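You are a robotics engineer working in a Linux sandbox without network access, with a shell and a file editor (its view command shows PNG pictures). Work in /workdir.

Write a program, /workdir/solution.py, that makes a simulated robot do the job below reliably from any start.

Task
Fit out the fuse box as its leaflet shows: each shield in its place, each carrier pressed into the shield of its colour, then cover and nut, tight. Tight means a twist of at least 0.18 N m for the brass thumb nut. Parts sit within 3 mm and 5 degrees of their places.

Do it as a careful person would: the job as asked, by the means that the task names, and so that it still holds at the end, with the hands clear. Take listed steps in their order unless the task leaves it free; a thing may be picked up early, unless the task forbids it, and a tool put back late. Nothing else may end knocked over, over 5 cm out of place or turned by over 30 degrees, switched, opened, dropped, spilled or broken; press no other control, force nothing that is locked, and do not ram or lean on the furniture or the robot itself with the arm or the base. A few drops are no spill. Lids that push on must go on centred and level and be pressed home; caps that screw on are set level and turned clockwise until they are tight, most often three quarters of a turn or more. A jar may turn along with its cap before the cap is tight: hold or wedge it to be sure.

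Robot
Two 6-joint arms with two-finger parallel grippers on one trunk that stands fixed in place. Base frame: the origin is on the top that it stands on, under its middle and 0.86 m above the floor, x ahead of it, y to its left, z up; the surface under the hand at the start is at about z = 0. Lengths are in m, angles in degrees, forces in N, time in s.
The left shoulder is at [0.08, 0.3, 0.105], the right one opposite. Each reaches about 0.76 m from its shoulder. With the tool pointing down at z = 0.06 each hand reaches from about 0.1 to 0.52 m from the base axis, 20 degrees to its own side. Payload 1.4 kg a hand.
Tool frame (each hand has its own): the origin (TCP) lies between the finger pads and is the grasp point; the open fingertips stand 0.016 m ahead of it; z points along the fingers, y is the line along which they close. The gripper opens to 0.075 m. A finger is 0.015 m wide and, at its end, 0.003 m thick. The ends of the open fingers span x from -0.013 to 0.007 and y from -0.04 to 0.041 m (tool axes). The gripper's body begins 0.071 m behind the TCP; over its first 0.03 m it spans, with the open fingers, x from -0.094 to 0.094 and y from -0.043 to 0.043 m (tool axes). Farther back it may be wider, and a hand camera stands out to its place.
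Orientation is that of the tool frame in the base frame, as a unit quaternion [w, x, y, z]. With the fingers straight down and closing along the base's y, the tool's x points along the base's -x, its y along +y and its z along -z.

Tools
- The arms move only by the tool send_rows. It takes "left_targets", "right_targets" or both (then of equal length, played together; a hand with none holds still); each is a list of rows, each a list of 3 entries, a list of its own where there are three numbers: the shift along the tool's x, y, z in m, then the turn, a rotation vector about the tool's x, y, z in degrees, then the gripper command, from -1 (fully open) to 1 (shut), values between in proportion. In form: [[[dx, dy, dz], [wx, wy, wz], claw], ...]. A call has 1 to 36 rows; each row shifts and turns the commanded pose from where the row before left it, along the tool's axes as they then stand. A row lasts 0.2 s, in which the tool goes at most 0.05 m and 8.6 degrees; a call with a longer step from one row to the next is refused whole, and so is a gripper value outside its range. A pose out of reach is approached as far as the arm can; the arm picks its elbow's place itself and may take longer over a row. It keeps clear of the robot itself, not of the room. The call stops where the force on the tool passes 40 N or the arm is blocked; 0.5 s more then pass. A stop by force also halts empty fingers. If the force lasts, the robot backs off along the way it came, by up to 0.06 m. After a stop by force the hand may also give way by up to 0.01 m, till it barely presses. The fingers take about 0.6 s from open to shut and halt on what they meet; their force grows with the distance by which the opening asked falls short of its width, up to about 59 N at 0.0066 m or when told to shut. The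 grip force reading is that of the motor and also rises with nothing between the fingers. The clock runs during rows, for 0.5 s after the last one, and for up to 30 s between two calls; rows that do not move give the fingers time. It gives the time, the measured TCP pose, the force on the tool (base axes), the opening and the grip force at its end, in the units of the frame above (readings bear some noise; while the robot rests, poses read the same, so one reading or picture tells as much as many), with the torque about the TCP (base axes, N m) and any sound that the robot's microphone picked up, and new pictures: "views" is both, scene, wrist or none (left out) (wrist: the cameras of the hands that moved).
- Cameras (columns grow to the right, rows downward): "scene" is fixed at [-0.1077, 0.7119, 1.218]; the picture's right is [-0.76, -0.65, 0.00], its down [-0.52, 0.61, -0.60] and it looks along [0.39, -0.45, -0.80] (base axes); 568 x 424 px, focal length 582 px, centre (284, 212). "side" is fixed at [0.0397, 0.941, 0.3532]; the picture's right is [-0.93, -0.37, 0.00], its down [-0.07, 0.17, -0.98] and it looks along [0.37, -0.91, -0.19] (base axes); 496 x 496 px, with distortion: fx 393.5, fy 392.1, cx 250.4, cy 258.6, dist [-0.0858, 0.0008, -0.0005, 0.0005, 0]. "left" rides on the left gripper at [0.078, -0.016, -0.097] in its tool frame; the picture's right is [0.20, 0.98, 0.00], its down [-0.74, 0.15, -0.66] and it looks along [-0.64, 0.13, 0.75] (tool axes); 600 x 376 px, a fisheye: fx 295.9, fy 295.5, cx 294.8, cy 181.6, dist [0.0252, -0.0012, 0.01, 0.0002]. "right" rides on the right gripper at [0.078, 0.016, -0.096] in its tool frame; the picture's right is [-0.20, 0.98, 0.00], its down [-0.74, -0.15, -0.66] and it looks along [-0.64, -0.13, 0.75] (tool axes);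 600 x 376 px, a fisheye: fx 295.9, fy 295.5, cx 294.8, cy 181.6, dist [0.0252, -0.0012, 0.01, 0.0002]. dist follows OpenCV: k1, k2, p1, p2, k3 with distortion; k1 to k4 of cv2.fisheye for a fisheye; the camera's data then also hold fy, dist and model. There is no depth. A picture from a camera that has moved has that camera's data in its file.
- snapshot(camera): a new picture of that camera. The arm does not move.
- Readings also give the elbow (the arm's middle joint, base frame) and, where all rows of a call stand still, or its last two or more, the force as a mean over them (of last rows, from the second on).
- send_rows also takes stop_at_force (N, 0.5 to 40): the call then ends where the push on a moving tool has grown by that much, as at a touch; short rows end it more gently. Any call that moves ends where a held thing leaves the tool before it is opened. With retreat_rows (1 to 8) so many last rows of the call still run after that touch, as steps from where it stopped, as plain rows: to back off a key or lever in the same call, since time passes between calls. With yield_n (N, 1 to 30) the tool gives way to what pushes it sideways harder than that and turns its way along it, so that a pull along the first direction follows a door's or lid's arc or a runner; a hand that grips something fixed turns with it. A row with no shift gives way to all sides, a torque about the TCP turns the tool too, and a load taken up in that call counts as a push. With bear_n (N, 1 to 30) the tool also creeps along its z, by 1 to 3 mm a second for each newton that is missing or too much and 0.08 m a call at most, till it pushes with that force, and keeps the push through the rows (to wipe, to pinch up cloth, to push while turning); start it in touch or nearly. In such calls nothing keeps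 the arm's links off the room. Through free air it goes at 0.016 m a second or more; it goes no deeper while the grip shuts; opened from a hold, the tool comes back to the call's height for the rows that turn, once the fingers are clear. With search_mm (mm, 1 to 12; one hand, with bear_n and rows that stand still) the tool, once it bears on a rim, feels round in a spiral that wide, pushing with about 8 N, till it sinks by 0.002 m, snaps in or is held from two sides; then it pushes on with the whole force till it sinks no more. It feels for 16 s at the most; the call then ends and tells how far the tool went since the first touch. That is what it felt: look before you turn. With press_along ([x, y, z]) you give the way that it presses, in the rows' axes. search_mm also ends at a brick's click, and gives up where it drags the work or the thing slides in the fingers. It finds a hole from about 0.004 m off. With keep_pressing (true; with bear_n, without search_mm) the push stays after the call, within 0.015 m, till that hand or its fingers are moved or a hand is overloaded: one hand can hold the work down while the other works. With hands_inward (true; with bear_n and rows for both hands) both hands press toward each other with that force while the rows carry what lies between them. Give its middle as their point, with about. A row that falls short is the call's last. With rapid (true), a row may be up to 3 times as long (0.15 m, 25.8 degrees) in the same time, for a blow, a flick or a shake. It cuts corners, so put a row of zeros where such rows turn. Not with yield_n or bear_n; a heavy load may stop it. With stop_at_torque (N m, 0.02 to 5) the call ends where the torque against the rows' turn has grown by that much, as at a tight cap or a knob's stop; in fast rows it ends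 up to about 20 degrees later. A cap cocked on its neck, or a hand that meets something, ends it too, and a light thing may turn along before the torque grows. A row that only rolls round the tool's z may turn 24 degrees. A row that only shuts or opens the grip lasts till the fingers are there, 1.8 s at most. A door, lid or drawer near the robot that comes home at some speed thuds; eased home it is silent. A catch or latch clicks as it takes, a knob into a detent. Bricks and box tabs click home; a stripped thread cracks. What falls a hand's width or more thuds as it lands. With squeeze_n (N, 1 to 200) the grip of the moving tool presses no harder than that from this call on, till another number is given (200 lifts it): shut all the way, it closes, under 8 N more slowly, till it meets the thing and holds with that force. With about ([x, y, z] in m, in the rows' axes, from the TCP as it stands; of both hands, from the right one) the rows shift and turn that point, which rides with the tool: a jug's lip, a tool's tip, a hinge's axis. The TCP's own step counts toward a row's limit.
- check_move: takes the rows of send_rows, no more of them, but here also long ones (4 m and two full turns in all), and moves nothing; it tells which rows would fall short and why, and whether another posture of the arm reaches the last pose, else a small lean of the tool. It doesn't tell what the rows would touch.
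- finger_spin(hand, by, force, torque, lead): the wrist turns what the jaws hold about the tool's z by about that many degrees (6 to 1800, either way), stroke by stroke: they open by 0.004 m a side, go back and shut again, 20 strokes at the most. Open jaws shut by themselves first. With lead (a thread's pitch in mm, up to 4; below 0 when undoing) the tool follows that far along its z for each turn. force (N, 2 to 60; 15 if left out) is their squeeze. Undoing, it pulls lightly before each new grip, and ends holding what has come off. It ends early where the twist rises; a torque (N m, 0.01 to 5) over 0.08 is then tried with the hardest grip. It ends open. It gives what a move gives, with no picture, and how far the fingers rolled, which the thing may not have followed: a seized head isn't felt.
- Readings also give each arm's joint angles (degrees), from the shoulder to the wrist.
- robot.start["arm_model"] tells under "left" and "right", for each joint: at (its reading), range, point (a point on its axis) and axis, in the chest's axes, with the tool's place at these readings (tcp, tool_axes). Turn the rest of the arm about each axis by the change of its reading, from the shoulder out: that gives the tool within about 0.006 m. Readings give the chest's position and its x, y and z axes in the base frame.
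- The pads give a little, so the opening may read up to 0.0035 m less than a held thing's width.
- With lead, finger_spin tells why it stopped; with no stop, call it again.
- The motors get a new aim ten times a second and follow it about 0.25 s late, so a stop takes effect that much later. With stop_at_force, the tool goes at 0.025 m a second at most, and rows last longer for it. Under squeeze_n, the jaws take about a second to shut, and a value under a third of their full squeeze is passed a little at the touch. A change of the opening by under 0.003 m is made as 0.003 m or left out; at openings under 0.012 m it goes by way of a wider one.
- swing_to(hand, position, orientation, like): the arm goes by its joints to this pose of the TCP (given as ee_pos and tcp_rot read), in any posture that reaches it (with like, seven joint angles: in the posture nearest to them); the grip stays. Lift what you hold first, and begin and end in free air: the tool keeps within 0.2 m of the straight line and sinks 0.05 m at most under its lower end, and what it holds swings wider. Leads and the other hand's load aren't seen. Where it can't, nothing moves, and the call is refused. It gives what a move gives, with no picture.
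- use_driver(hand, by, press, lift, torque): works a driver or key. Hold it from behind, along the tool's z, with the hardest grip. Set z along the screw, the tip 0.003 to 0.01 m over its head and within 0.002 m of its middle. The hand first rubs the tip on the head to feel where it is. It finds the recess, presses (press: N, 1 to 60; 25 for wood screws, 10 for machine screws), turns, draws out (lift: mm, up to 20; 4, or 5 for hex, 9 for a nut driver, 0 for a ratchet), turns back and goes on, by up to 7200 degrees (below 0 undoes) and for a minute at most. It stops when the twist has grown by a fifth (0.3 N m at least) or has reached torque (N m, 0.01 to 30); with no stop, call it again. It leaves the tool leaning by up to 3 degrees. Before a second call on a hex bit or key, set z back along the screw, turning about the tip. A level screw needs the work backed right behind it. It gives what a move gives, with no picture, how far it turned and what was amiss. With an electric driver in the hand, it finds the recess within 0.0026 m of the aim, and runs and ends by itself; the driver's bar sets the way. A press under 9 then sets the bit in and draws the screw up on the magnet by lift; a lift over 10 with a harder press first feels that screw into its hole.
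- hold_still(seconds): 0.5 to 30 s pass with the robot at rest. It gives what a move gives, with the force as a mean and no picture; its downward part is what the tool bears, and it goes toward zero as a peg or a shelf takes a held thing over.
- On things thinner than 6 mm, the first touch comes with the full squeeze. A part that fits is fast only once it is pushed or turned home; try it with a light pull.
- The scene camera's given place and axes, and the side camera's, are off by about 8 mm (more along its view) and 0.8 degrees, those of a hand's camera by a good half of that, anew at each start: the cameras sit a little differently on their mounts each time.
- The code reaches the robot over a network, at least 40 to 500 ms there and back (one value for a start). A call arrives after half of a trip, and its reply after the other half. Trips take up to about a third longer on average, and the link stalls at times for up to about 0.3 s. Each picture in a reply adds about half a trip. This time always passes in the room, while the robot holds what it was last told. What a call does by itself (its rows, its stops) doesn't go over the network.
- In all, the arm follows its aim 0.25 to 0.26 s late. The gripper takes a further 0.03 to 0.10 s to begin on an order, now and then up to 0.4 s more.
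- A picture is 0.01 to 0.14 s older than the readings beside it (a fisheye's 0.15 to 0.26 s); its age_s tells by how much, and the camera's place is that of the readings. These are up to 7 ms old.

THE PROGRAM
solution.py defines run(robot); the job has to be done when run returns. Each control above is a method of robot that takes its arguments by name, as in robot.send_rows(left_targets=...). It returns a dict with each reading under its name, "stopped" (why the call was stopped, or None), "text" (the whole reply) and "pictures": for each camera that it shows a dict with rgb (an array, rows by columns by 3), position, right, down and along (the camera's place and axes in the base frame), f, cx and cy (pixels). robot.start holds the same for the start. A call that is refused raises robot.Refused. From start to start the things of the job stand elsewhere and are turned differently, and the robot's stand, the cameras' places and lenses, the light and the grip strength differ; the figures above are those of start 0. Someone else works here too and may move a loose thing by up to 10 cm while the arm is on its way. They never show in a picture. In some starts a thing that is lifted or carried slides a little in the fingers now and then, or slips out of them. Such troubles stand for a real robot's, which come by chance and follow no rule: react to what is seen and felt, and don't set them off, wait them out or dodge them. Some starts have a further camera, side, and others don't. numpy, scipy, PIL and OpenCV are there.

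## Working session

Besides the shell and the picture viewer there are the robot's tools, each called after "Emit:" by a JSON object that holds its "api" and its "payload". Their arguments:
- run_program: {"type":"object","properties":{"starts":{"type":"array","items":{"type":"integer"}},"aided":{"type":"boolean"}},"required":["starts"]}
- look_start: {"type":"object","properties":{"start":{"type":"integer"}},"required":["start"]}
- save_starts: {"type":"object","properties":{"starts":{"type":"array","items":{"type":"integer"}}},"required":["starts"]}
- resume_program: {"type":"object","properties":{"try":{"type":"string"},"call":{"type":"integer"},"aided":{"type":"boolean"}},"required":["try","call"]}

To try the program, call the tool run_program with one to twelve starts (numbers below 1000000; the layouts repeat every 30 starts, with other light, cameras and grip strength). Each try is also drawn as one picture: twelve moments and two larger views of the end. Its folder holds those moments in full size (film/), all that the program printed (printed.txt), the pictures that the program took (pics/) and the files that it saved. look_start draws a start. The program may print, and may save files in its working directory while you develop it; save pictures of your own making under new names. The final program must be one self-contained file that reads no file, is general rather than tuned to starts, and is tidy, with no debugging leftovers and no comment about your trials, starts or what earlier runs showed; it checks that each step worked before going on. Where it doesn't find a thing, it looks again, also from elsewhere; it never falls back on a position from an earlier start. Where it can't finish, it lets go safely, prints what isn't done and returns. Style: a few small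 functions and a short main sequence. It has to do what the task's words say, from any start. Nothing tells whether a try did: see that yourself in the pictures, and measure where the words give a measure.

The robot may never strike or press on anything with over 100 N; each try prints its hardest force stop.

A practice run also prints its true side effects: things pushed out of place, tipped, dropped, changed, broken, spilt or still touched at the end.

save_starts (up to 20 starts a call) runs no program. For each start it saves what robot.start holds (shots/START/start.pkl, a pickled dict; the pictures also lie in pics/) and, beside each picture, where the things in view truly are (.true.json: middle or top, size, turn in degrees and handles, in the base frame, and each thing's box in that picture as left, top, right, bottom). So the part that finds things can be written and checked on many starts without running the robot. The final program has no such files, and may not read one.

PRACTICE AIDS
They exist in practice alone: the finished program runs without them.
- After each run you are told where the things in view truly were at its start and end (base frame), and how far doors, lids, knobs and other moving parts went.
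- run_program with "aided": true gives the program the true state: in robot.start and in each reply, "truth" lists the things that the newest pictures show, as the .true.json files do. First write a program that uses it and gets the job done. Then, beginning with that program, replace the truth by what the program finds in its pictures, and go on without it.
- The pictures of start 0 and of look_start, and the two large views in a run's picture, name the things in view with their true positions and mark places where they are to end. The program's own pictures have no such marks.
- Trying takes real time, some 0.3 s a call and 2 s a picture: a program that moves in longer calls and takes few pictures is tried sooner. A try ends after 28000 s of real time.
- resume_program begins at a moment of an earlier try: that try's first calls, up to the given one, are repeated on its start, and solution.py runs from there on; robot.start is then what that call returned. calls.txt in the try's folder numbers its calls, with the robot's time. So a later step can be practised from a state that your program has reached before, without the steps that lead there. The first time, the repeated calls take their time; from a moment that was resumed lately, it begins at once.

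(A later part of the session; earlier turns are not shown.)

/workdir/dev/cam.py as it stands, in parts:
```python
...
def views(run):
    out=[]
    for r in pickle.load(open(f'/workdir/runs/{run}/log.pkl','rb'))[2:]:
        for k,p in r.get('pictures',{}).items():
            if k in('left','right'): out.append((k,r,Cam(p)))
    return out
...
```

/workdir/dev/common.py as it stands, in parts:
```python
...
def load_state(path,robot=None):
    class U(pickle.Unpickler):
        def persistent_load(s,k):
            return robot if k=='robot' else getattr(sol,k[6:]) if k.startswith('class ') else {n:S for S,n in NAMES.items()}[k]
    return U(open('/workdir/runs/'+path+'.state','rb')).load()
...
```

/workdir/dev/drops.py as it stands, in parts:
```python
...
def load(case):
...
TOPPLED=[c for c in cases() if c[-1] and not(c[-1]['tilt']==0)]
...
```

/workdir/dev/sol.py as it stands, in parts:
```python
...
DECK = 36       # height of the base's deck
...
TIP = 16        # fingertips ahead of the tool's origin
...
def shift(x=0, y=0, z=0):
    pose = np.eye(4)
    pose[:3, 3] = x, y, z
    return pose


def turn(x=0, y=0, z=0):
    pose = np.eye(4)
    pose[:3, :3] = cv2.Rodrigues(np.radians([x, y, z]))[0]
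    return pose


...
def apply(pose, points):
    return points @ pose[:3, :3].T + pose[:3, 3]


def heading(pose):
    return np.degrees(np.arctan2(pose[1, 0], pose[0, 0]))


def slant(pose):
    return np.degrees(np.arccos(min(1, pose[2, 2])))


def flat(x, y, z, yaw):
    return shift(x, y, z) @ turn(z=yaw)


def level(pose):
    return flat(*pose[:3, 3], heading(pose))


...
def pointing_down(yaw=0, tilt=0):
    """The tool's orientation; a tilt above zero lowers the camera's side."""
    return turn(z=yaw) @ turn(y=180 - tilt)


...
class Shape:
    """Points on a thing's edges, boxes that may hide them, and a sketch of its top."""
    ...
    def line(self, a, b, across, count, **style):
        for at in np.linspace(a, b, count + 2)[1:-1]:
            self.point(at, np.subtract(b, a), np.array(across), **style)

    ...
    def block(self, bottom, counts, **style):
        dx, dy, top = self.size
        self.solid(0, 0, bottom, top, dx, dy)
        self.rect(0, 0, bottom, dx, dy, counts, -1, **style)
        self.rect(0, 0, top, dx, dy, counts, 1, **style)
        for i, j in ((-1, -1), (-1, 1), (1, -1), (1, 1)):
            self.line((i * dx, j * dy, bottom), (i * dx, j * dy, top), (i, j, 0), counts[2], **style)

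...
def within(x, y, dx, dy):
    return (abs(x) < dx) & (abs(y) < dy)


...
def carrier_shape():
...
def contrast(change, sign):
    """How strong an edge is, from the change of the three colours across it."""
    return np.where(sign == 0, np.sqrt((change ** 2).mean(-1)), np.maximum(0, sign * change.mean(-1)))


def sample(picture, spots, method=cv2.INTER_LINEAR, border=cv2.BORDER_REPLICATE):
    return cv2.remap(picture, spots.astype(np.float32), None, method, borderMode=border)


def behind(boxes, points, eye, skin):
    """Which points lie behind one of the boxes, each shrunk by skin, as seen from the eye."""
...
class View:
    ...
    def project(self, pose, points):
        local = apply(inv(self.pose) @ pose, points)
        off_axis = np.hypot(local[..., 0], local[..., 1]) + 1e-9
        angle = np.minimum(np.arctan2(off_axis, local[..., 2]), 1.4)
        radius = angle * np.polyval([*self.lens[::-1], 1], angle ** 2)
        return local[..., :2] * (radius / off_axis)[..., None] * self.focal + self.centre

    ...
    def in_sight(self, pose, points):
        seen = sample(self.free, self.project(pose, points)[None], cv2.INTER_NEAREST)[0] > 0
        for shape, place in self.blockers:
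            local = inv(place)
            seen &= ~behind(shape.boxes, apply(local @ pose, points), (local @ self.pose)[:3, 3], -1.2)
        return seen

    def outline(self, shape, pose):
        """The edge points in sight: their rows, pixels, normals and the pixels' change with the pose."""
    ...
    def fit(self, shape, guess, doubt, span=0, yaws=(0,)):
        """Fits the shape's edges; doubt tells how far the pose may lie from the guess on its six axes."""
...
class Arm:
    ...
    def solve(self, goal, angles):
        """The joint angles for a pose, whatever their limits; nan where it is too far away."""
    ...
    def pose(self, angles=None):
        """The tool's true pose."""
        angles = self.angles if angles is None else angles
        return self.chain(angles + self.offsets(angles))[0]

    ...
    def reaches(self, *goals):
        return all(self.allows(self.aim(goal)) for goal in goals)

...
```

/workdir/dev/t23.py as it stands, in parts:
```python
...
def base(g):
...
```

View /workdir/dev/t.png

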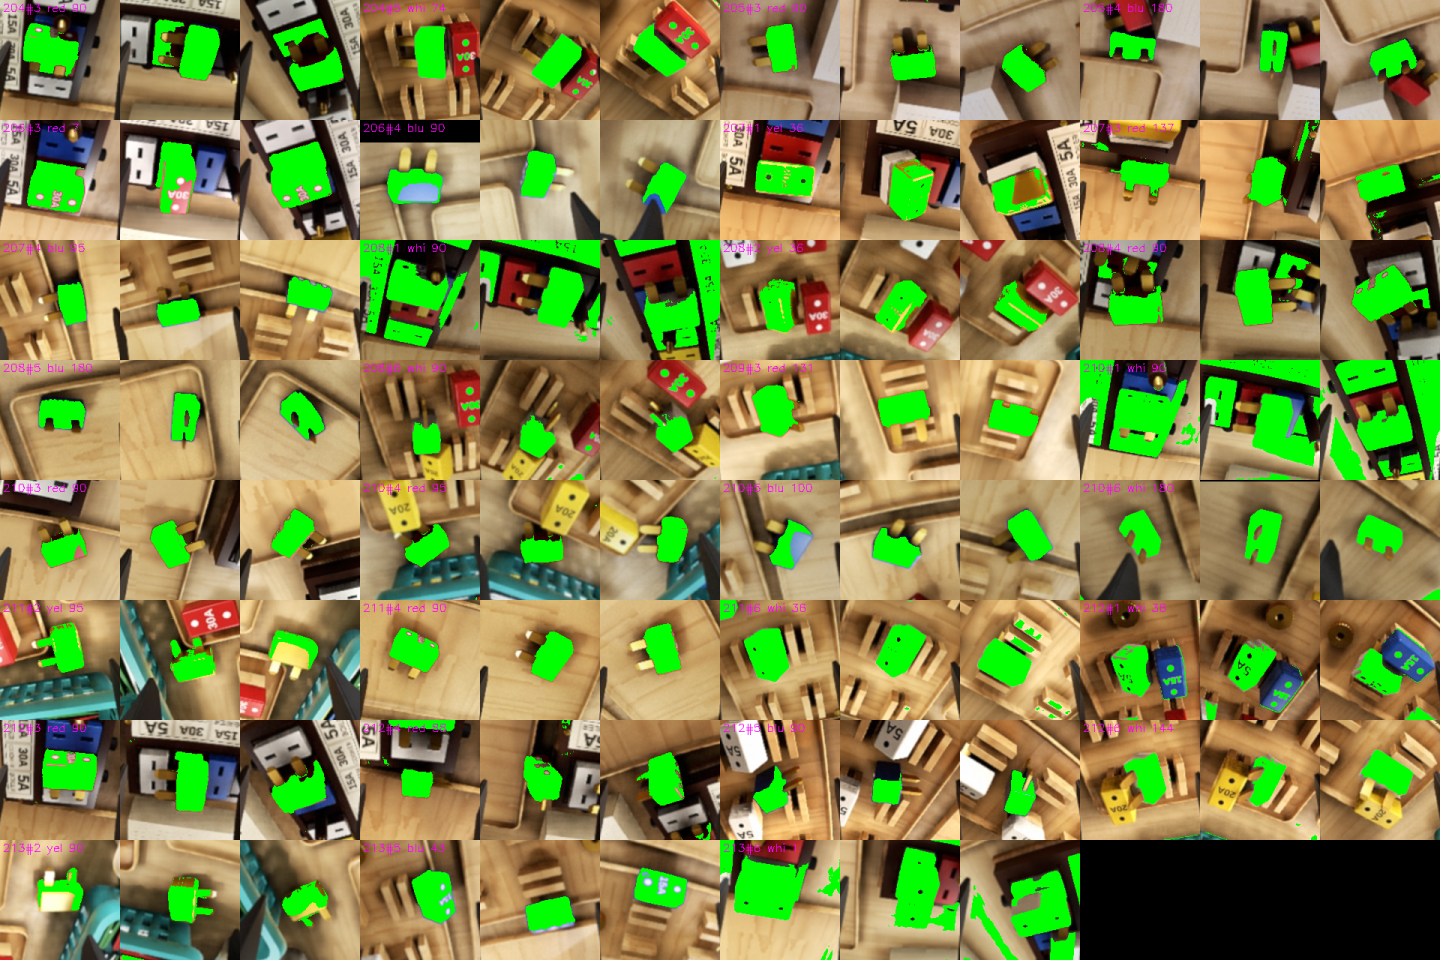

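```bash
cd /workdir/dev; cat > fall.py <<'E'
from drops import *
import time
def fallen_shape():
    c=carrier_shape();c.name='fallen'
    for y,i,j in product((-12,12),(-1,1),(-1,1)):
        c.line((1.2*i,y+4.5*j,2),(1.2*i,y+4.5*j,20),(i,j,0),4,radius=0.01)
    return c
FALLEN=fallen_shape()
MID=shift(z=34)
TUMBLES=[turn(z=yaw)@turn(y=pitch) for yaw in range(0,180,15) for pitch in (0,22,45,68)]+[turn(z=yaw)@turn(x=90) for yaw in range(0,90,15)]
TUMBLES+=[turn(z=yaw)@turn(x=45) for yaw in range(0,360,20)]
BODY=Shape('body',CARRIER.size);BODY.block(20.6,(8,12,6),radius=2.3)
INSIDE=np.array(list(product((-8,0,8),(-18,-9,0,9,18),(25,34,43))))
def tint(self,colour):
    red,green,blue=np.moveaxis(self.rgb,2,0)
    return np.float32(self.free*{"red":(red>1.9*green)&(red>50),"blue":(blue>1.25*green)&(blue>25),"yellow":(green>2.2*blue)&(green>0.68*red)&(red>60),
       "white":(blue>0.72*red)&(red>0.8*blue)&(red>70)}[colour])
def sweep(self, shape, poses, span):
    smooth = cv2.GaussianBlur(self.channels[..., shape.channels], (0, 0), 0.8)
    slopes = np.float32(np.dstack([cv2.Sobel(smooth, -1, 1, 0), cv2.Sobel(smooth, -1, 0, 1)]) * self.free[..., None] / 8)
    steps = np.arange(-span, span + 0.1, 1.5)
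    moves = np.stack(np.meshgrid(steps, steps), -1).reshape(-1, 2)
    ranked=[]
    for turned in poses:
        edges, pixels, normals, _ = (part[::len(part) // 160 + 1] for part in self.outline(shape, turned))
        if len(edges) < 12:
            continue
        found = sample(slopes, pixels[:, None] + moves, cv2.INTER_NEAREST)
        nx, ny = normals.astype(np.float32).T[..., None, None]
        across, along = found[..., :3] * nx + found[..., 3:] * ny, found[..., :3] * ny - found[..., 3:] * nx
        strength = np.maximum(0, contrast(across, edges[:, 9:10]) - np.sqrt((along ** 2).mean(-1)))
        merit = edges[:, 10] @ (strength / (strength + 8)) / edges[:, 10].sum()
        middle = edges[:, :3].mean(0)
        sideways = turned[:3, :3].T @ self.pose[:3, :2]
        slope = self.project(turned, middle + sideways.T) - self.project(turned, middle)
        ranked.append((merit.max(),turned @ shift(*sideways @ np.linalg.solve(slope.T, moves[merit.argmax()]))))
    return [p for m,p in sorted(ranked,key=lambda p:-p[0])]
def fill(view,mask,pose):
    seen=view.in_sight(pose,INSIDE)
    return sample(mask,view.project(pose,INSIDE)[None])[0][seen].sum()/max(seen.sum(),25)
def spots(view,mask,base):
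    steps=np.arange(-200,200,2.)
    x,y=np.meshgrid(*(view.pose[:2,3]+160*view.pose[:2,2])[:,None]+steps)
    u,v,_=apply(inv(base),np.dstack([x,y,x*0])).transpose(2,0,1)
    P=np.dstack([x,y,np.where(within(u,v+14,130,60),DECK+24,22)])
    m=sample(mask,view.project(np.eye(4),P))
    f=cv2.GaussianBlur(m,(0,0),4.5)-cv2.GaussianBlur(m,(0,0),14)
    return P[(f==cv2.dilate(f,np.ones((9,9))))&(f>0.2)&within(x-290,y-20,210,330)]
FREE=(8,8,8,8,8,8)
def guesses(view,mask,spot):
    out=[]
    for p in sweep(view,BODY,[shift(*spot)@t@inv(MID) for t in TUMBLES],15)[:10]:
        f=view.fit(BODY,view.fit(BODY,p,FREE).pose,FREE)
        out.append((f.score*fill(view,mask,f.pose)*min(1,f.count/45),f.pose))
    return sorted(out,key=lambda p:-p[0])
def true_mid(c):
    return 1000*np.array(c[-1]['centre'])
def ctr(p): return (p@shift(z=23.5))[:3,3]
if __name__=='__main__':
  for c in TOPPLED[int(sys.argv[1])::2]:
    b,thing,search,near=load(c);T=true_mid(c)
    for v in search[:2]+near[:1]:
        t=time.time();m=tint(v,thing.colour);S=spots(v,m,b.base.pose)
        v.blockers=[]
        G=[(g[0],g[1]) for s in S for g in guesses(v,m,s)[:1]]
        G.sort(key=lambda g:-g[0])
        print(c[0][-3:],c[1],c[2][:3],v.call,len(S),'%.0fs'%(time.time()-t),' '.join('%.2f@%.0f,z%.0f'%(s,norm((p@MID)[:3,3]-T),(p@MID)[2,3]) for s,p in G[:5]),flush=True)
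E
export OMP_NUM_THREADS=1 OPENBLAS_NUM_THREADS=1; (python3 fall.py 0 > f0.log & python3 fall.py 1 > f1.log; wait); sort f0.log f1.log
```

```text
204 3 red 351 1 0s 0.54@17,z54
204 3 red 353 2 1s 0.67@20,z63 0.40@145,z45
204 3 red 355 1 0s 0.45@28,z55
204 5 whi 402 1 0s 0.41@16,z44
204 5 whi 404 1 0s 0.65@15,z31
204 5 whi 406 1 0s 0.60@14,z28
205 3 red 334 3 1s 0.49@144,z60 0.39@11,z12 0.21@242,z59
205 3 red 336 2 1s 0.54@122,z46 0.16@35,z20
205 3 red 338 2 1s 0.64@22,z23 0.44@122,z56
205 4 blu 384 1 0s 0.53@185,z68
205 4 blu 386 2 0s 0.57@181,z70 0.28@34,z7
205 4 blu 388 1 0s 0.42@20,z15
206 3 red 317 1 0s 0.65@12,z75
206 3 red 319 2 1s 0.52@152,z49 0.41@13,z57
206 3 red 321 1 0s 0.55@12,z75
206 4 blu 343 1 0s 0.12@301,z66
206 4 blu 346 1 0s 0.07@285,z63
206 4 blu 349 1 0s 0.51@6,z21
207 1 yel 266 1 0s 0.72@15,z66
207 1 yel 268 2 1s 0.67@12,z63 0.44@145,z59
207 1 yel 270 1 0s 0.71@14,z65
207 3 red 319 1 0s 0.36@241,z34
207 3 red 321 2 0s 0.71@13,z20 0.42@246,z21
207 3 red 324 1 0s 0.22@20,z19
207 4 blu 346 1 0s 0.32@17,z10
207 4 blu 348 1 0s 0.67@16,z20
207 4 blu 350 1 0s 0.57@22,z32
208 1 whi 222 8 2s 0.77@16,z59 0.70@120,z67 0.61@61,z47 0.58@232,z21 0.56@65,z78
208 1 whi 224 10 2s 0.65@67,z40 0.61@16,z59 0.58@227,z21 0.58@55,z54 0.52@212,z30
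208 1 whi 226 7 2s 0.72@66,z44 0.63@76,z59 0.59@16,z59 0.56@16,z60 0.52@238,z18
208 2 yel 248 1 0s 0.50@22,z13
208 2 yel 250 0 0s 
208 2 yel 252 1 0s 0.46@9,z32
208 4 red 299 4 1s 0.61@64,z23 0.60@8,z57 0.32@165,z60 0.16@47,z60
208 4 red 302 2 0s 0.54@6,z61 0.08@163,z47
208 4 red 305 3 1s 0.58@47,z31 0.52@75,z13 0.41@7,z60
208 5 blu 328 1 0s 0.50@9,z19
208 5 blu 331 1 0s 0.03@235,z67
208 5 blu 333 1 0s 0.59@9,z20
208 6 whi 354 4 1s 0.49@27,z11 0.21@107,z19 0.16@235,z14 0.12@267,z7
208 6 whi 356 1 0s 0.61@32,z21
208 6 whi 358 2 0s 0.40@30,z9 0.31@148,z28
209 3 red 319 3 1s 0.69@128,z11 0.30@16,z22 0.11@276,z14
209 3 red 321 1 0s 0.53@17,z19
209 3 red 323 1 0s 0.68@12,z27
210 1 whi 218 12 3s 0.83@12,z60 0.75@82,z46 0.68@81,z62 0.65@46,z61 0.52@36,z47
210 1 whi 220 17 4s 0.80@10,z56 0.71@144,z48 0.67@68,z50 0.66@80,z62 0.63@62,z47
210 1 whi 222 12 3s 0.73@80,z46 0.71@11,z61 0.70@83,z63 0.56@45,z43 0.55@195,z18
210 3 red 269 3 1s 0.19@98,z78 0.14@26,z12 0.03@227,z49
210 3 red 271 2 1s 0.48@15,z25 0.20@107,z76
210 3 red 274 1 0s 0.59@9,z17
210 4 red 296 1 0s 0.55@29,z39
210 4 red 298 2 0s 0.66@286,z18 0.13@373,z71
210 4 red 300 1 0s 0.35@11,z10
210 5 blu 321 1 0s 0.62@12,z19
210 5 blu 323 1 0s 0.36@29,z4
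210 5 blu 325 1 0s 0.53@10,z23
210 6 whi 346 12 3s 0.48@222,z25 0.33@349,z22 0.33@205,z10 0.32@352,z21 0.31@189,z20
210 6 whi 348 3 1s 0.67@9,z15 0.28@148,z19 0.19@141,z1
210 6 whi 350 4 1s 0.59@12,z12 0.39@203,z28 0.31@227,z13 0.29@242,z21
211 2 yel 220 1 0s 0.32@15,z8
211 2 yel 223 1 0s 0.05@21,z29
211 2 yel 226 1 0s 0.65@28,z25
211 4 red 321 2 1s 0.74@15,z18 0.54@193,z59
211 4 red 323 3 1s 0.63@196,z62 0.47@324,z47 0.38@36,z24
211 4 red 325 1 0s 0.64@14,z16
211 6 whi 397 5 1s 0.70@18,z32 0.32@102,z30 0.18@162,z13 0.18@164,z19 0.12@79,z16
211 6 whi 399 9 2s 0.67@19,z32 0.40@92,z17 0.35@347,z32 0.31@248,z20 0.29@216,z38
211 6 whi 401 3 1s 0.69@95,z38 0.58@18,z29 0.47@260,z27
212 1 whi 195 2 0s 0.78@100,z37 0.59@17,z27
212 1 whi 197 2 0s 0.60@109,z22 0.37@19,z15
212 1 whi 199 3 1s 0.74@104,z33 0.60@129,z15 0.49@13,z28
212 3 red 269 1 0s 0.58@13,z60
212 3 red 271 3 1s 0.62@161,z51 0.54@13,z59 0.54@13,z60
212 3 red 273 1 0s 0.67@13,z60
212 4 red 295 4 1s 0.45@91,z60 0.42@4,z31 0.30@179,z20 0.15@211,z52
212 4 red 298 1 0s 0.31@6,z35
212 4 red 300 2 0s 0.67@89,z62 0.40@7,z27
212 5 blu 322 1 0s 0.50@17,z23
212 5 blu 324 1 0s 0.51@14,z26
212 5 blu 326 1 0s 0.54@15,z23
212 6 whi 347 7 2s 0.56@268,z23 0.44@308,z52 0.37@358,z24 0.33@360,z44 0.20@341,z18
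212 6 whi 349 2 1s 0.84@14,z27 0.60@174,z9
212 6 whi 351 1 0s 0.50@21,z24
213 2 yel 260 1 0s 0.59@18,z25
213 2 yel 262 1 0s 0.53@9,z12
213 2 yel 264 1 0s 0.28@26,z31
213 5 blu 319 1 0s 0.14@299,z60
213 5 blu 321 1 0s 0.51@22,z23
213 5 blu 323 1 0s 0.68@18,z29
213 6 whi 367 11 3s 0.66@65,z57 0.59@224,z23 0.59@54,z16 0.57@245,z15 0.56@10,z58
213 6 whi 369 17 4s 0.85@19,z74 0.74@177,z70 0.65@86,z60 0.65@72,z3 0.56@70,z55
213 6 whi 371 11 3s 0.64@84,z61 0.62@70,z58 0.53@9,z62 0.52@50,z22 0.51@189,z21
```

```bash
cd /workdir/dev; cat > fall2.py <<'E'
from fall import *
BLADES=np.array([(0,y,z) for y in (-14,-12,-10,10,12,14) for z in (6,10,14,17)])
GAPS=np.array([(0,y,z) for y in (-22,-20,-2,2,20,22) for z in (6,10,14,17)])
def chain(views,masks,S,pose,span):
    fits=[]
    for v in views:
        f=v.fit(S,pose,(3,3,3,3,3,3),span);pose=f.pose if f.score>0.3 else pose;fits.append(f)
    return pose,[f.score*fill(v,m,f.pose)*min(1,f.count/45) for f,v,m in zip(fits,views,masks)],fits
def brass(v,pose):
    eye=(inv(pose)@v.pose)[:3,3]
    seen=v.in_sight(pose,BLADES)&~behind(BODY.boxes,BLADES,eye,-1)
    a,b=(sample(v.channels,v.project(pose,P)[None])[0] for P in (BLADES,GAPS))
    return ((a[:,3]>120)*(a[:,0]>a[:,1])*(a[:,1]>0.6*a[:,0])*np.minimum(1,norm(a-b,axis=1)/60)*seen).sum(),seen.sum()
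def solve(views,thing,b,near):
    masks=[tint(v,thing.colour) for v in views];H=[]
    for k,(v,m) in enumerate(zip(views,masks)):
        for s in spots(v,m,b.base.pose):
            if norm(s[:2]-near[:2])>45: continue
            order=[(k+j)%len(views) for j in range(1,len(views)+1)]
            vs,ms=[views[j] for j in order],[masks[j] for j in order]
            for sc,p in guesses(v,m,s)[:6]:
                p,_,_=chain(vs,ms,BODY,p,21);p,_,_=chain(vs,ms,BODY,p,6);p,sc,_=chain(vs,ms,BODY,p,0)
                H.append((np.mean(sc),p))
    H.sort(key=lambda h:-h[0])
    return H,masks
if __name__=='__main__':
  out={}
  for c in TOPPLED[int(sys.argv[1])::2]:
    b,thing,search,near=load(c);T=true_mid(c);t=time.time()
    H,masks=solve(near,thing,b,T)
    p0=H[0][1];V=[]
    for a in (0,90,180,270):
        p,sc,fits=chain(near,masks,FALLEN,p0@MID@turn(y=a)@inv(MID),3);p,sc,fits=chain(near,masks,FALLEN,p,0)
        br=np.sum([brass(v,f.pose) for v,f in zip(near,fits)],0)
        V.append((np.mean(sc),br,p))
    other=[h[0] for h in H if norm((h[1]@MID-p0@MID)[:3,3])>6 or abs(h[1][:3,1]@p0[:3,1])<0.95][:1]
    print(c[0][-3:],c[1],c[2][:3],c[-1]['tilt'],'%.0fs best %.2f next %.2f |'%(time.time()-t,H[0][0],(other+[0])[0]),' | '.join('%.2f b%2.0f/%2.0f d%2.0f t%3.0f'%(s,*br,norm(ctr(p)-T),slant(p)) for s,br,p in sorted(V,key=lambda v:-v[0])),flush=True)
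    out[c[0],c[1]]=V
  pickle.dump(out,open('fall2_%s.pkl'%sys.argv[1],'wb'))
E
export OMP_NUM_THREADS=1 OPENBLAS_NUM_THREADS=1; (python3 fall2.py 0 > f0.log & python3 fall2.py 1 > f1.log; wait); sort f0.log f1.log
```

```text
204 3 red 90 5s best 0.47 next 0.33 | 0.42 b48/60 d11 t 91 | 0.36 b 0/72 d20 t177 | 0.33 b 0/ 0 d25 t  3 | 0.27 b 0/60 d32 t 97
204 5 whi 74 3s best 0.54 next 0.41 | 0.44 b52/54 d 9 t 74 | 0.40 b 0/72 d16 t165 | 0.34 b 0/ 0 d22 t 16 | 0.29 b 0/72 d27 t111
205 3 red 90 3s best 0.54 next 0.33 | 0.52 b66/72 d13 t 90 | 0.40 b 0/72 d14 t176 | 0.39 b 0/ 0 d16 t  3 | 0.37 b 0/48 d17 t 90
205 4 blu 180 3s best 0.48 next 0.31 | 0.47 b 0/72 d14 t180 | 0.39 b 0/ 0 d26 t  2 | 0.31 b10/60 d27 t 89 | 0.29 b 0/60 d16 t 92
206 3 red 7 3s best 0.54 next 0.37 | 0.56 b 0/ 0 d 7 t  8 | 0.43 b 0/72 d20 t173 | 0.37 b 0/48 d11 t 89 | 0.35 b 0/54 d18 t 91
206 4 blu 90 3s best 0.49 next 0.36 | 0.49 b34/62 d 7 t 89 | 0.39 b 0/ 4 d15 t 26 | 0.31 b 0/72 d23 t106 | 0.29 b 0/61 d 7 t159
207 1 yel 36 3s best 0.47 next 0.34 | 0.41 b 0/19 d 2 t 37 | 0.23 b27/72 d25 t144 | 0.21 b16/72 d21 t118 | 0.18 b12/30 d14 t 63
207 3 red 137 3s best 0.39 next 0.31 | 0.46 b 5/72 d 3 t137 | 0.39 b 0/12 d23 t 44 | 0.31 b 0/72 d16 t126 | 0.31 b 2/30 d13 t 54
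207 4 blu 95 3s best 0.52 next 0.37 | 0.52 b52/60 d 6 t 96 | 0.42 b 0/54 d22 t 85 | 0.38 b 0/72 d18 t172 | 0.35 b 0/ 0 d16 t  6
208 1 whi 90 4s best 0.52 next 0.39 | 0.49 b54/54 d 8 t 90 | 0.44 b 0/48 d25 t 90 | 0.40 b 0/72 d18 t179 | 0.38 b 0/ 0 d18 t  3
208 2 yel 36 3s best 0.44 next 0.35 | 0.54 b 0/12 d 7 t 37 | 0.36 b15/72 d20 t133 | 0.35 b28/72 d18 t131 | 0.34 b 0/12 d 9 t 48
208 4 red 90 5s best 0.58 next 0.33 | 0.53 b57/60 d 7 t 91 | 0.46 b 0/48 d17 t 91 | 0.39 b 0/72 d13 t175 | 0.36 b 0/ 0 d13 t  5
208 5 blu 180 4s best 0.66 next 0.44 | 0.60 b 8/72 d 3 t179 | 0.52 b 0/ 0 d20 t  1 | 0.42 b 0/72 d19 t 92 | 0.31 b 0/54 d 9 t 91
208 6 whi 90 3s best 0.45 next 0.34 | 0.42 b38/72 d 5 t 91 | 0.35 b15/17 d24 t 89 | 0.27 b 0/52 d25 t 90 | 0.26 b 0/59 d17 t 90
209 3 red 131 3s best 0.62 next 0.39 | 0.57 b25/72 d 7 t130 | 0.49 b 0/18 d21 t 50 | 0.43 b 0/72 d15 t135 | 0.34 b 0/12 d14 t 35
210 1 whi 90 5s best 0.63 next 0.44 | 0.60 b52/54 d 1 t 90 | 0.52 b 1/48 d20 t 91 | 0.49 b 3/72 d13 t179 | 0.45 b 0/ 0 d15 t  2
210 3 red 90 3s best 0.67 next 0.35 | 0.61 b66/66 d 2 t 91 | 0.50 b 0/54 d23 t 90 | 0.49 b 0/72 d15 t177 | 0.44 b 0/ 0 d18 t  2
210 4 red 95 3s best 0.34 next 0.29 | 0.38 b56/72 d 1 t 95 | 0.31 b 0/33 d21 t 89 | 0.27 b 0/72 d13 t174 | 0.25 b 0/ 0 d16 t  6
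210 5 blu 100 3s best 0.56 next 0.33 | 0.53 b64/72 d 1 t103 | 0.45 b 0/36 d21 t 78 | 0.39 b 0/72 d17 t165 | 0.38 b 0/ 0 d14 t 19
210 6 whi 180 3s best 0.61 next 0.35 | 0.57 b50/72 d 2 t178 | 0.48 b 0/ 0 d21 t  0 | 0.36 b 0/42 d17 t 97 | 0.36 b 0/72 d15 t 84
211 2 yel 95 3s best 0.56 next 0.34 | 0.52 b48/60 d12 t 96 | 0.44 b 4/54 d23 t 84 | 0.33 b46/72 d18 t176 | 0.33 b 0/ 0 d20 t  2
211 4 red 90 3s best 0.64 next 0.40 | 0.59 b36/54 d12 t 91 | 0.49 b 0/66 d21 t 89 | 0.44 b 0/ 0 d18 t  3 | 0.43 b 0/72 d16 t179
211 6 whi 36 3s best 0.64 next 0.50 | 0.77 b 4/12 d14 t 37 | 0.67 b 0/72 d26 t144 | 0.51 b 0/72 d19 t120 | 0.44 b 1/24 d23 t 60
212 1 whi 36 3s best 0.45 next 0.30 | 0.56 b 6/12 d 5 t 36 | 0.50 b 0/72 d23 t143 | 0.36 b 0/72 d12 t121 | 0.33 b 0/13 d20 t 56
212 3 red 90 3s best 0.57 next 0.34 | 0.53 b51/54 d 7 t 91 | 0.43 b 3/72 d15 t178 | 0.40 b 0/ 0 d17 t  2 | 0.38 b 0/54 d27 t 91
212 4 red 88 3s best 0.39 next 0.33 | 0.50 b10/43 d 5 t 89 | 0.35 b 0/69 d16 t119 | 0.29 b 0/72 d16 t 94 | 0.29 b 0/32 d 9 t 62
212 5 blu 90 3s best 0.49 next 0.25 | 0.47 b17/69 d 6 t 89 | 0.38 b 0/40 d25 t 90 | 0.33 b 0/72 d14 t 84 | 0.26 b 0/26 d17 t 88
212 6 whi 144 3s best 0.38 next 0.36 | 0.33 b 0/42 d32 t 64 | 0.32 b 0/72 d21 t159 | 0.24 b24/72 d24 t112 | 0.22 b 0/ 0 d36 t 24
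213 2 yel 90 3s best 0.39 next 0.36 | 0.42 b48/60 d14 t 89 | 0.40 b 7/60 d 9 t 92 | 0.31 b37/72 d12 t177 | 0.28 b 0/ 0 d13 t  1
213 5 blu 43 3s best 0.65 next 0.34 | 0.54 b 3/18 d11 t 43 | 0.50 b 0/72 d27 t138 | 0.44 b 0/72 d18 t124 | 0.38 b 0/24 d25 t 55
213 6 whi 1 3s best 0.41 next 0.35 | 0.40 b 0/54 d35 t 92 | 0.36 b 0/48 d17 t 88 | 0.32 b 0/50 d26 t 89 | 0.25 b 1/49 d33 t 97
```

```bash
cd /workdir/dev; cat > t53.py <<'E'
from common import *
import glob
MID=shift(z=34)
for d in sorted(glob.glob('/workdir/runs/029_*'))+sorted(glob.glob('/workdir/runs/030_*')):
    run=d.split('/')[-1]
    b=load_state(run+'/shields')
    sh=max(b.base.parts.items(), key=lambda pair: pair[1][0, 3])[0]
    c=np.mean([s[:3,3] for s in b.spots],0)
    out=[]
    for arm in b.arms:
        ok6=[]
        for flip in (0,180):
            t=[t for t in range(-70,71,5) if all(arm.reaches(shift(z=up)@level(sh.pose)@MID@pointing_down(flip,t)@shift(z=2-TIP)) for up in (-7,32))]
            ok6.append((t[0],t[-1]) if t else None)
        ys=[y for y in range(-180,180,15) if all(arm.reaches(flat(c[0],c[1],16+up,y)@pointing_down(0,-33)@shift(z=2-TIP)) for up in (0,35))]
        out.append(f'{arm.side} way6 {ok6} launch {ys if len(ys)<14 else "not "+str([y for y in range(-180,180,15) if y not in ys])}')
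    print(run[-3:],'way6',sh.pose[:2,3],'%.0f'%heading(sh.pose),'tray',c[:2]);print('    ',out[0]);print('    ',out[1])
print([s[:2,3] for s in b.spots])
E
python3 t53.py
```

```text
192 way6 [272.5 100.7] -87 tray [270.8 -31.7]
     left way6 [(-15, 70), (-70, -30)] launch [-165, -150, -135, 30, 45, 60]
     right way6 [None, (10, 70)] launch [-180, -75, -60, -45, -30, -15, 120, 135, 150, 165]
193 way6 [219.7  98. ] -96 tray [271.2 -41.2]
     left way6 [(-10, 70), (-70, -20)] launch [-165, -150, 30, 45, 60]
     right way6 [None, (5, 70)] launch [-180, -75, -60, -45, -30, -15, 120, 135, 150, 165]
194 way6 [252.2  46.9] -98 tray [277.9 -90.9]
     left way6 [(-5, 70), (-65, -35)] launch [-165, 30, 45, 60]
     right way6 [None, (0, 70)] launch [-90, -75, -60, -45, -30, -15, 105, 120, 135, 150, 165]
195 way6 [234.8 100.4] -89 tray [279.8 -28.7]
     left way6 [(-15, 70), (-70, -40)] launch [-165, -150, -135, 30, 45, 60]
     right way6 [None, (10, 70)] launch [-180, -75, -60, -45, -30, 135, 150, 165]
196 way6 [225.5 103.9] -87 tray [276.7 -35.7]
     left way6 [(-15, 70), (-70, -40)] launch [-165, -150, 30, 45, 60]
     right way6 [None, (10, 70)] launch [-180, -75, -60, -45, -30, 120, 135, 150, 165]
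197 way6 [302.  109.9] -83 tray [299.3 -29.3]
     left way6 [(-5, 70), (-70, -30)] launch [-165, -150, 30, 45, 60, 75]
     right way6 [None, (20, 70)] launch [-75, -60, -45, -30, 135, 150, 165]
198 way6 [283.1 104.4] -81 tray [286.7 -33.5]
     left way6 [(-10, 70), None] launch [-165, -150, 30, 45, 60, 75]
     right way6 [None, (15, 70)] launch [-180, -75, -60, -45, -30, 135, 150, 165]
199 way6 [272.5  48.2] -85 tray [265.2 -86.3]
     left way6 [(-10, 70), None] launch [-165, -150, 30, 45, 60]
     right way6 [None, (5, 70)] launch [-90, -75, -60, -45, -30, -15, 105, 120, 135, 150, 165]
200 way6 [218.4  95.7] -94 tray [281.  -36.7]
     left way6 [(-15, 70), (-70, -25)] launch [-165, -150, 30, 45, 60]
     right way6 [None, (10, 70)] launch [-75, -60, -45, -30, 120, 135, 150, 165]
201 way6 [158.6 119.1] -102 tray [270.9 -31.2]
     left way6 [(-20, 70), (-70, -25)] launch [-165, -150, -135, 30, 45, 60]
     right way6 [None, (10, 70)] launch [-180, -75, -60, -45, -30, -15, 120, 135, 150, 165]
202 way6 [255.   55.2] -95 tray [331.4 -81.3]
     left way6 [(-10, 70), (-60, -40)] launch [-165, -150, 45, 60]
     right way6 [None, (5, 70)] launch [-90, -75, -60, -45, -30, 120, 135, 150, 165]
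203 way6 [233.7  96.9] -97 tray [286.9 -37.4]
     left way6 [(-15, 70), (-70, -10)] launch [-165, -150, 30, 45, 60, 75]
     right way6 [None, (10, 70)] launch [-180, -75, -60, -45, -30, 120, 135, 150, 165]
204 way6 [306.7 104.3] -89 tray [319.4 -31.7]
     left way6 [(-15, 70), (-70, -15)] launch [-165, -150, -135, 30, 45, 60, 75]
     right way6 [None, (15, 70)] launch [-75, -60, -45, -30, 120, 135, 150, 165]
205 way6 [230.4 111.3] -82 tray [271.9 -26.9]
     left way6 [(-20, 70), (-60, -55)] launch [-165, -150, -135, 30, 45, 60]
     right way6 [None, (10, 70)] launch [-180, -75, -60, -45, -30, -15, 120, 135, 150, 165]
206 way6 [265.6  94. ] -89 tray [274.1 -41.4]
     left way6 [(-10, 70), (-70, -20)] launch [-165, -150, 30, 45, 60]
     right way6 [None, (10, 70)] launch [-180, -75, -60, -45, -30, -15, 120, 135, 150, 165]
207 way6 [280.  103.3] -91 tray [283.5 -33.1]
     left way6 [(-15, 70), (-70, -10)] launch [-165, -150, 30, 45, 60, 75]
     right way6 [None, (15, 70)] launch [-75, -60, -45, -30, 135, 150, 165]
208 way6 [213.9 104.5] -95 tray [277.1 -30.1]
     left way6 [(-20, 70), (-70, -20)] launch [-165, -150, -135, 30, 45, 60, 75]
     right way6 [None, (10, 70)] launch [-180, -75, -60, -45, -30, 135, 150, 165]
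209 way6 [247.6 152. ] -87 tray [273.4  17.1]
     left way6 [(-20, 70), (-70, -10)] launch [-165, -150, -135, 30, 45, 60, 75]
     right way6 [None, (20, 70)] launch [-180, -75, -60, -45, -30, 135, 150, 165]
210 way6 [245.9  91.7] -92 tray [279.1 -34.9]
     left way6 [(-15, 70), (-70, -25)] launch [-165, -150, 30, 45, 60]
     right way6 [None, (10, 70)] launch [-180, -75, -60, -45, -30, 120, 135, 150, 165]
211 way6 [244.4 103.6] -85 tray [268.1 -35.3]
     left way6 [(-15, 70), (-70, -45)] launch [-165, -150, 30, 45, 60]
     right way6 [None, (10, 70)] launch [-180, -75, -60, -45, -30, -15, 120, 135, 150, 165]
212 way6 [299.2  96.4] -86 tray [283.7 -35.2]
     left way6 [(-10, 70), (-65, -35)] launch [-165, -150, 30, 45, 60]
     right way6 [None, (15, 70)] launch [-180, -75, -60, -45, -30, 120, 135, 150, 165]
213 way6 [231.8 156.1] -90 tray [269.  25.]
     left way6 [(-25, 70), (-70, -10)] launch [-165, -150, -135, -120, 15, 30, 45, 60, 75]
     right way6 [None, (20, 70)] launch [-180, -75, -60, -45, -30, 135, 150, 165]
[array([268. ,  52.9]), array([197.4,  -5.6]), array([340.4,  55.8]), array([342.1,  -0.2]), array([269.9,  -2.8]), array([196. ,  49.8])]
```

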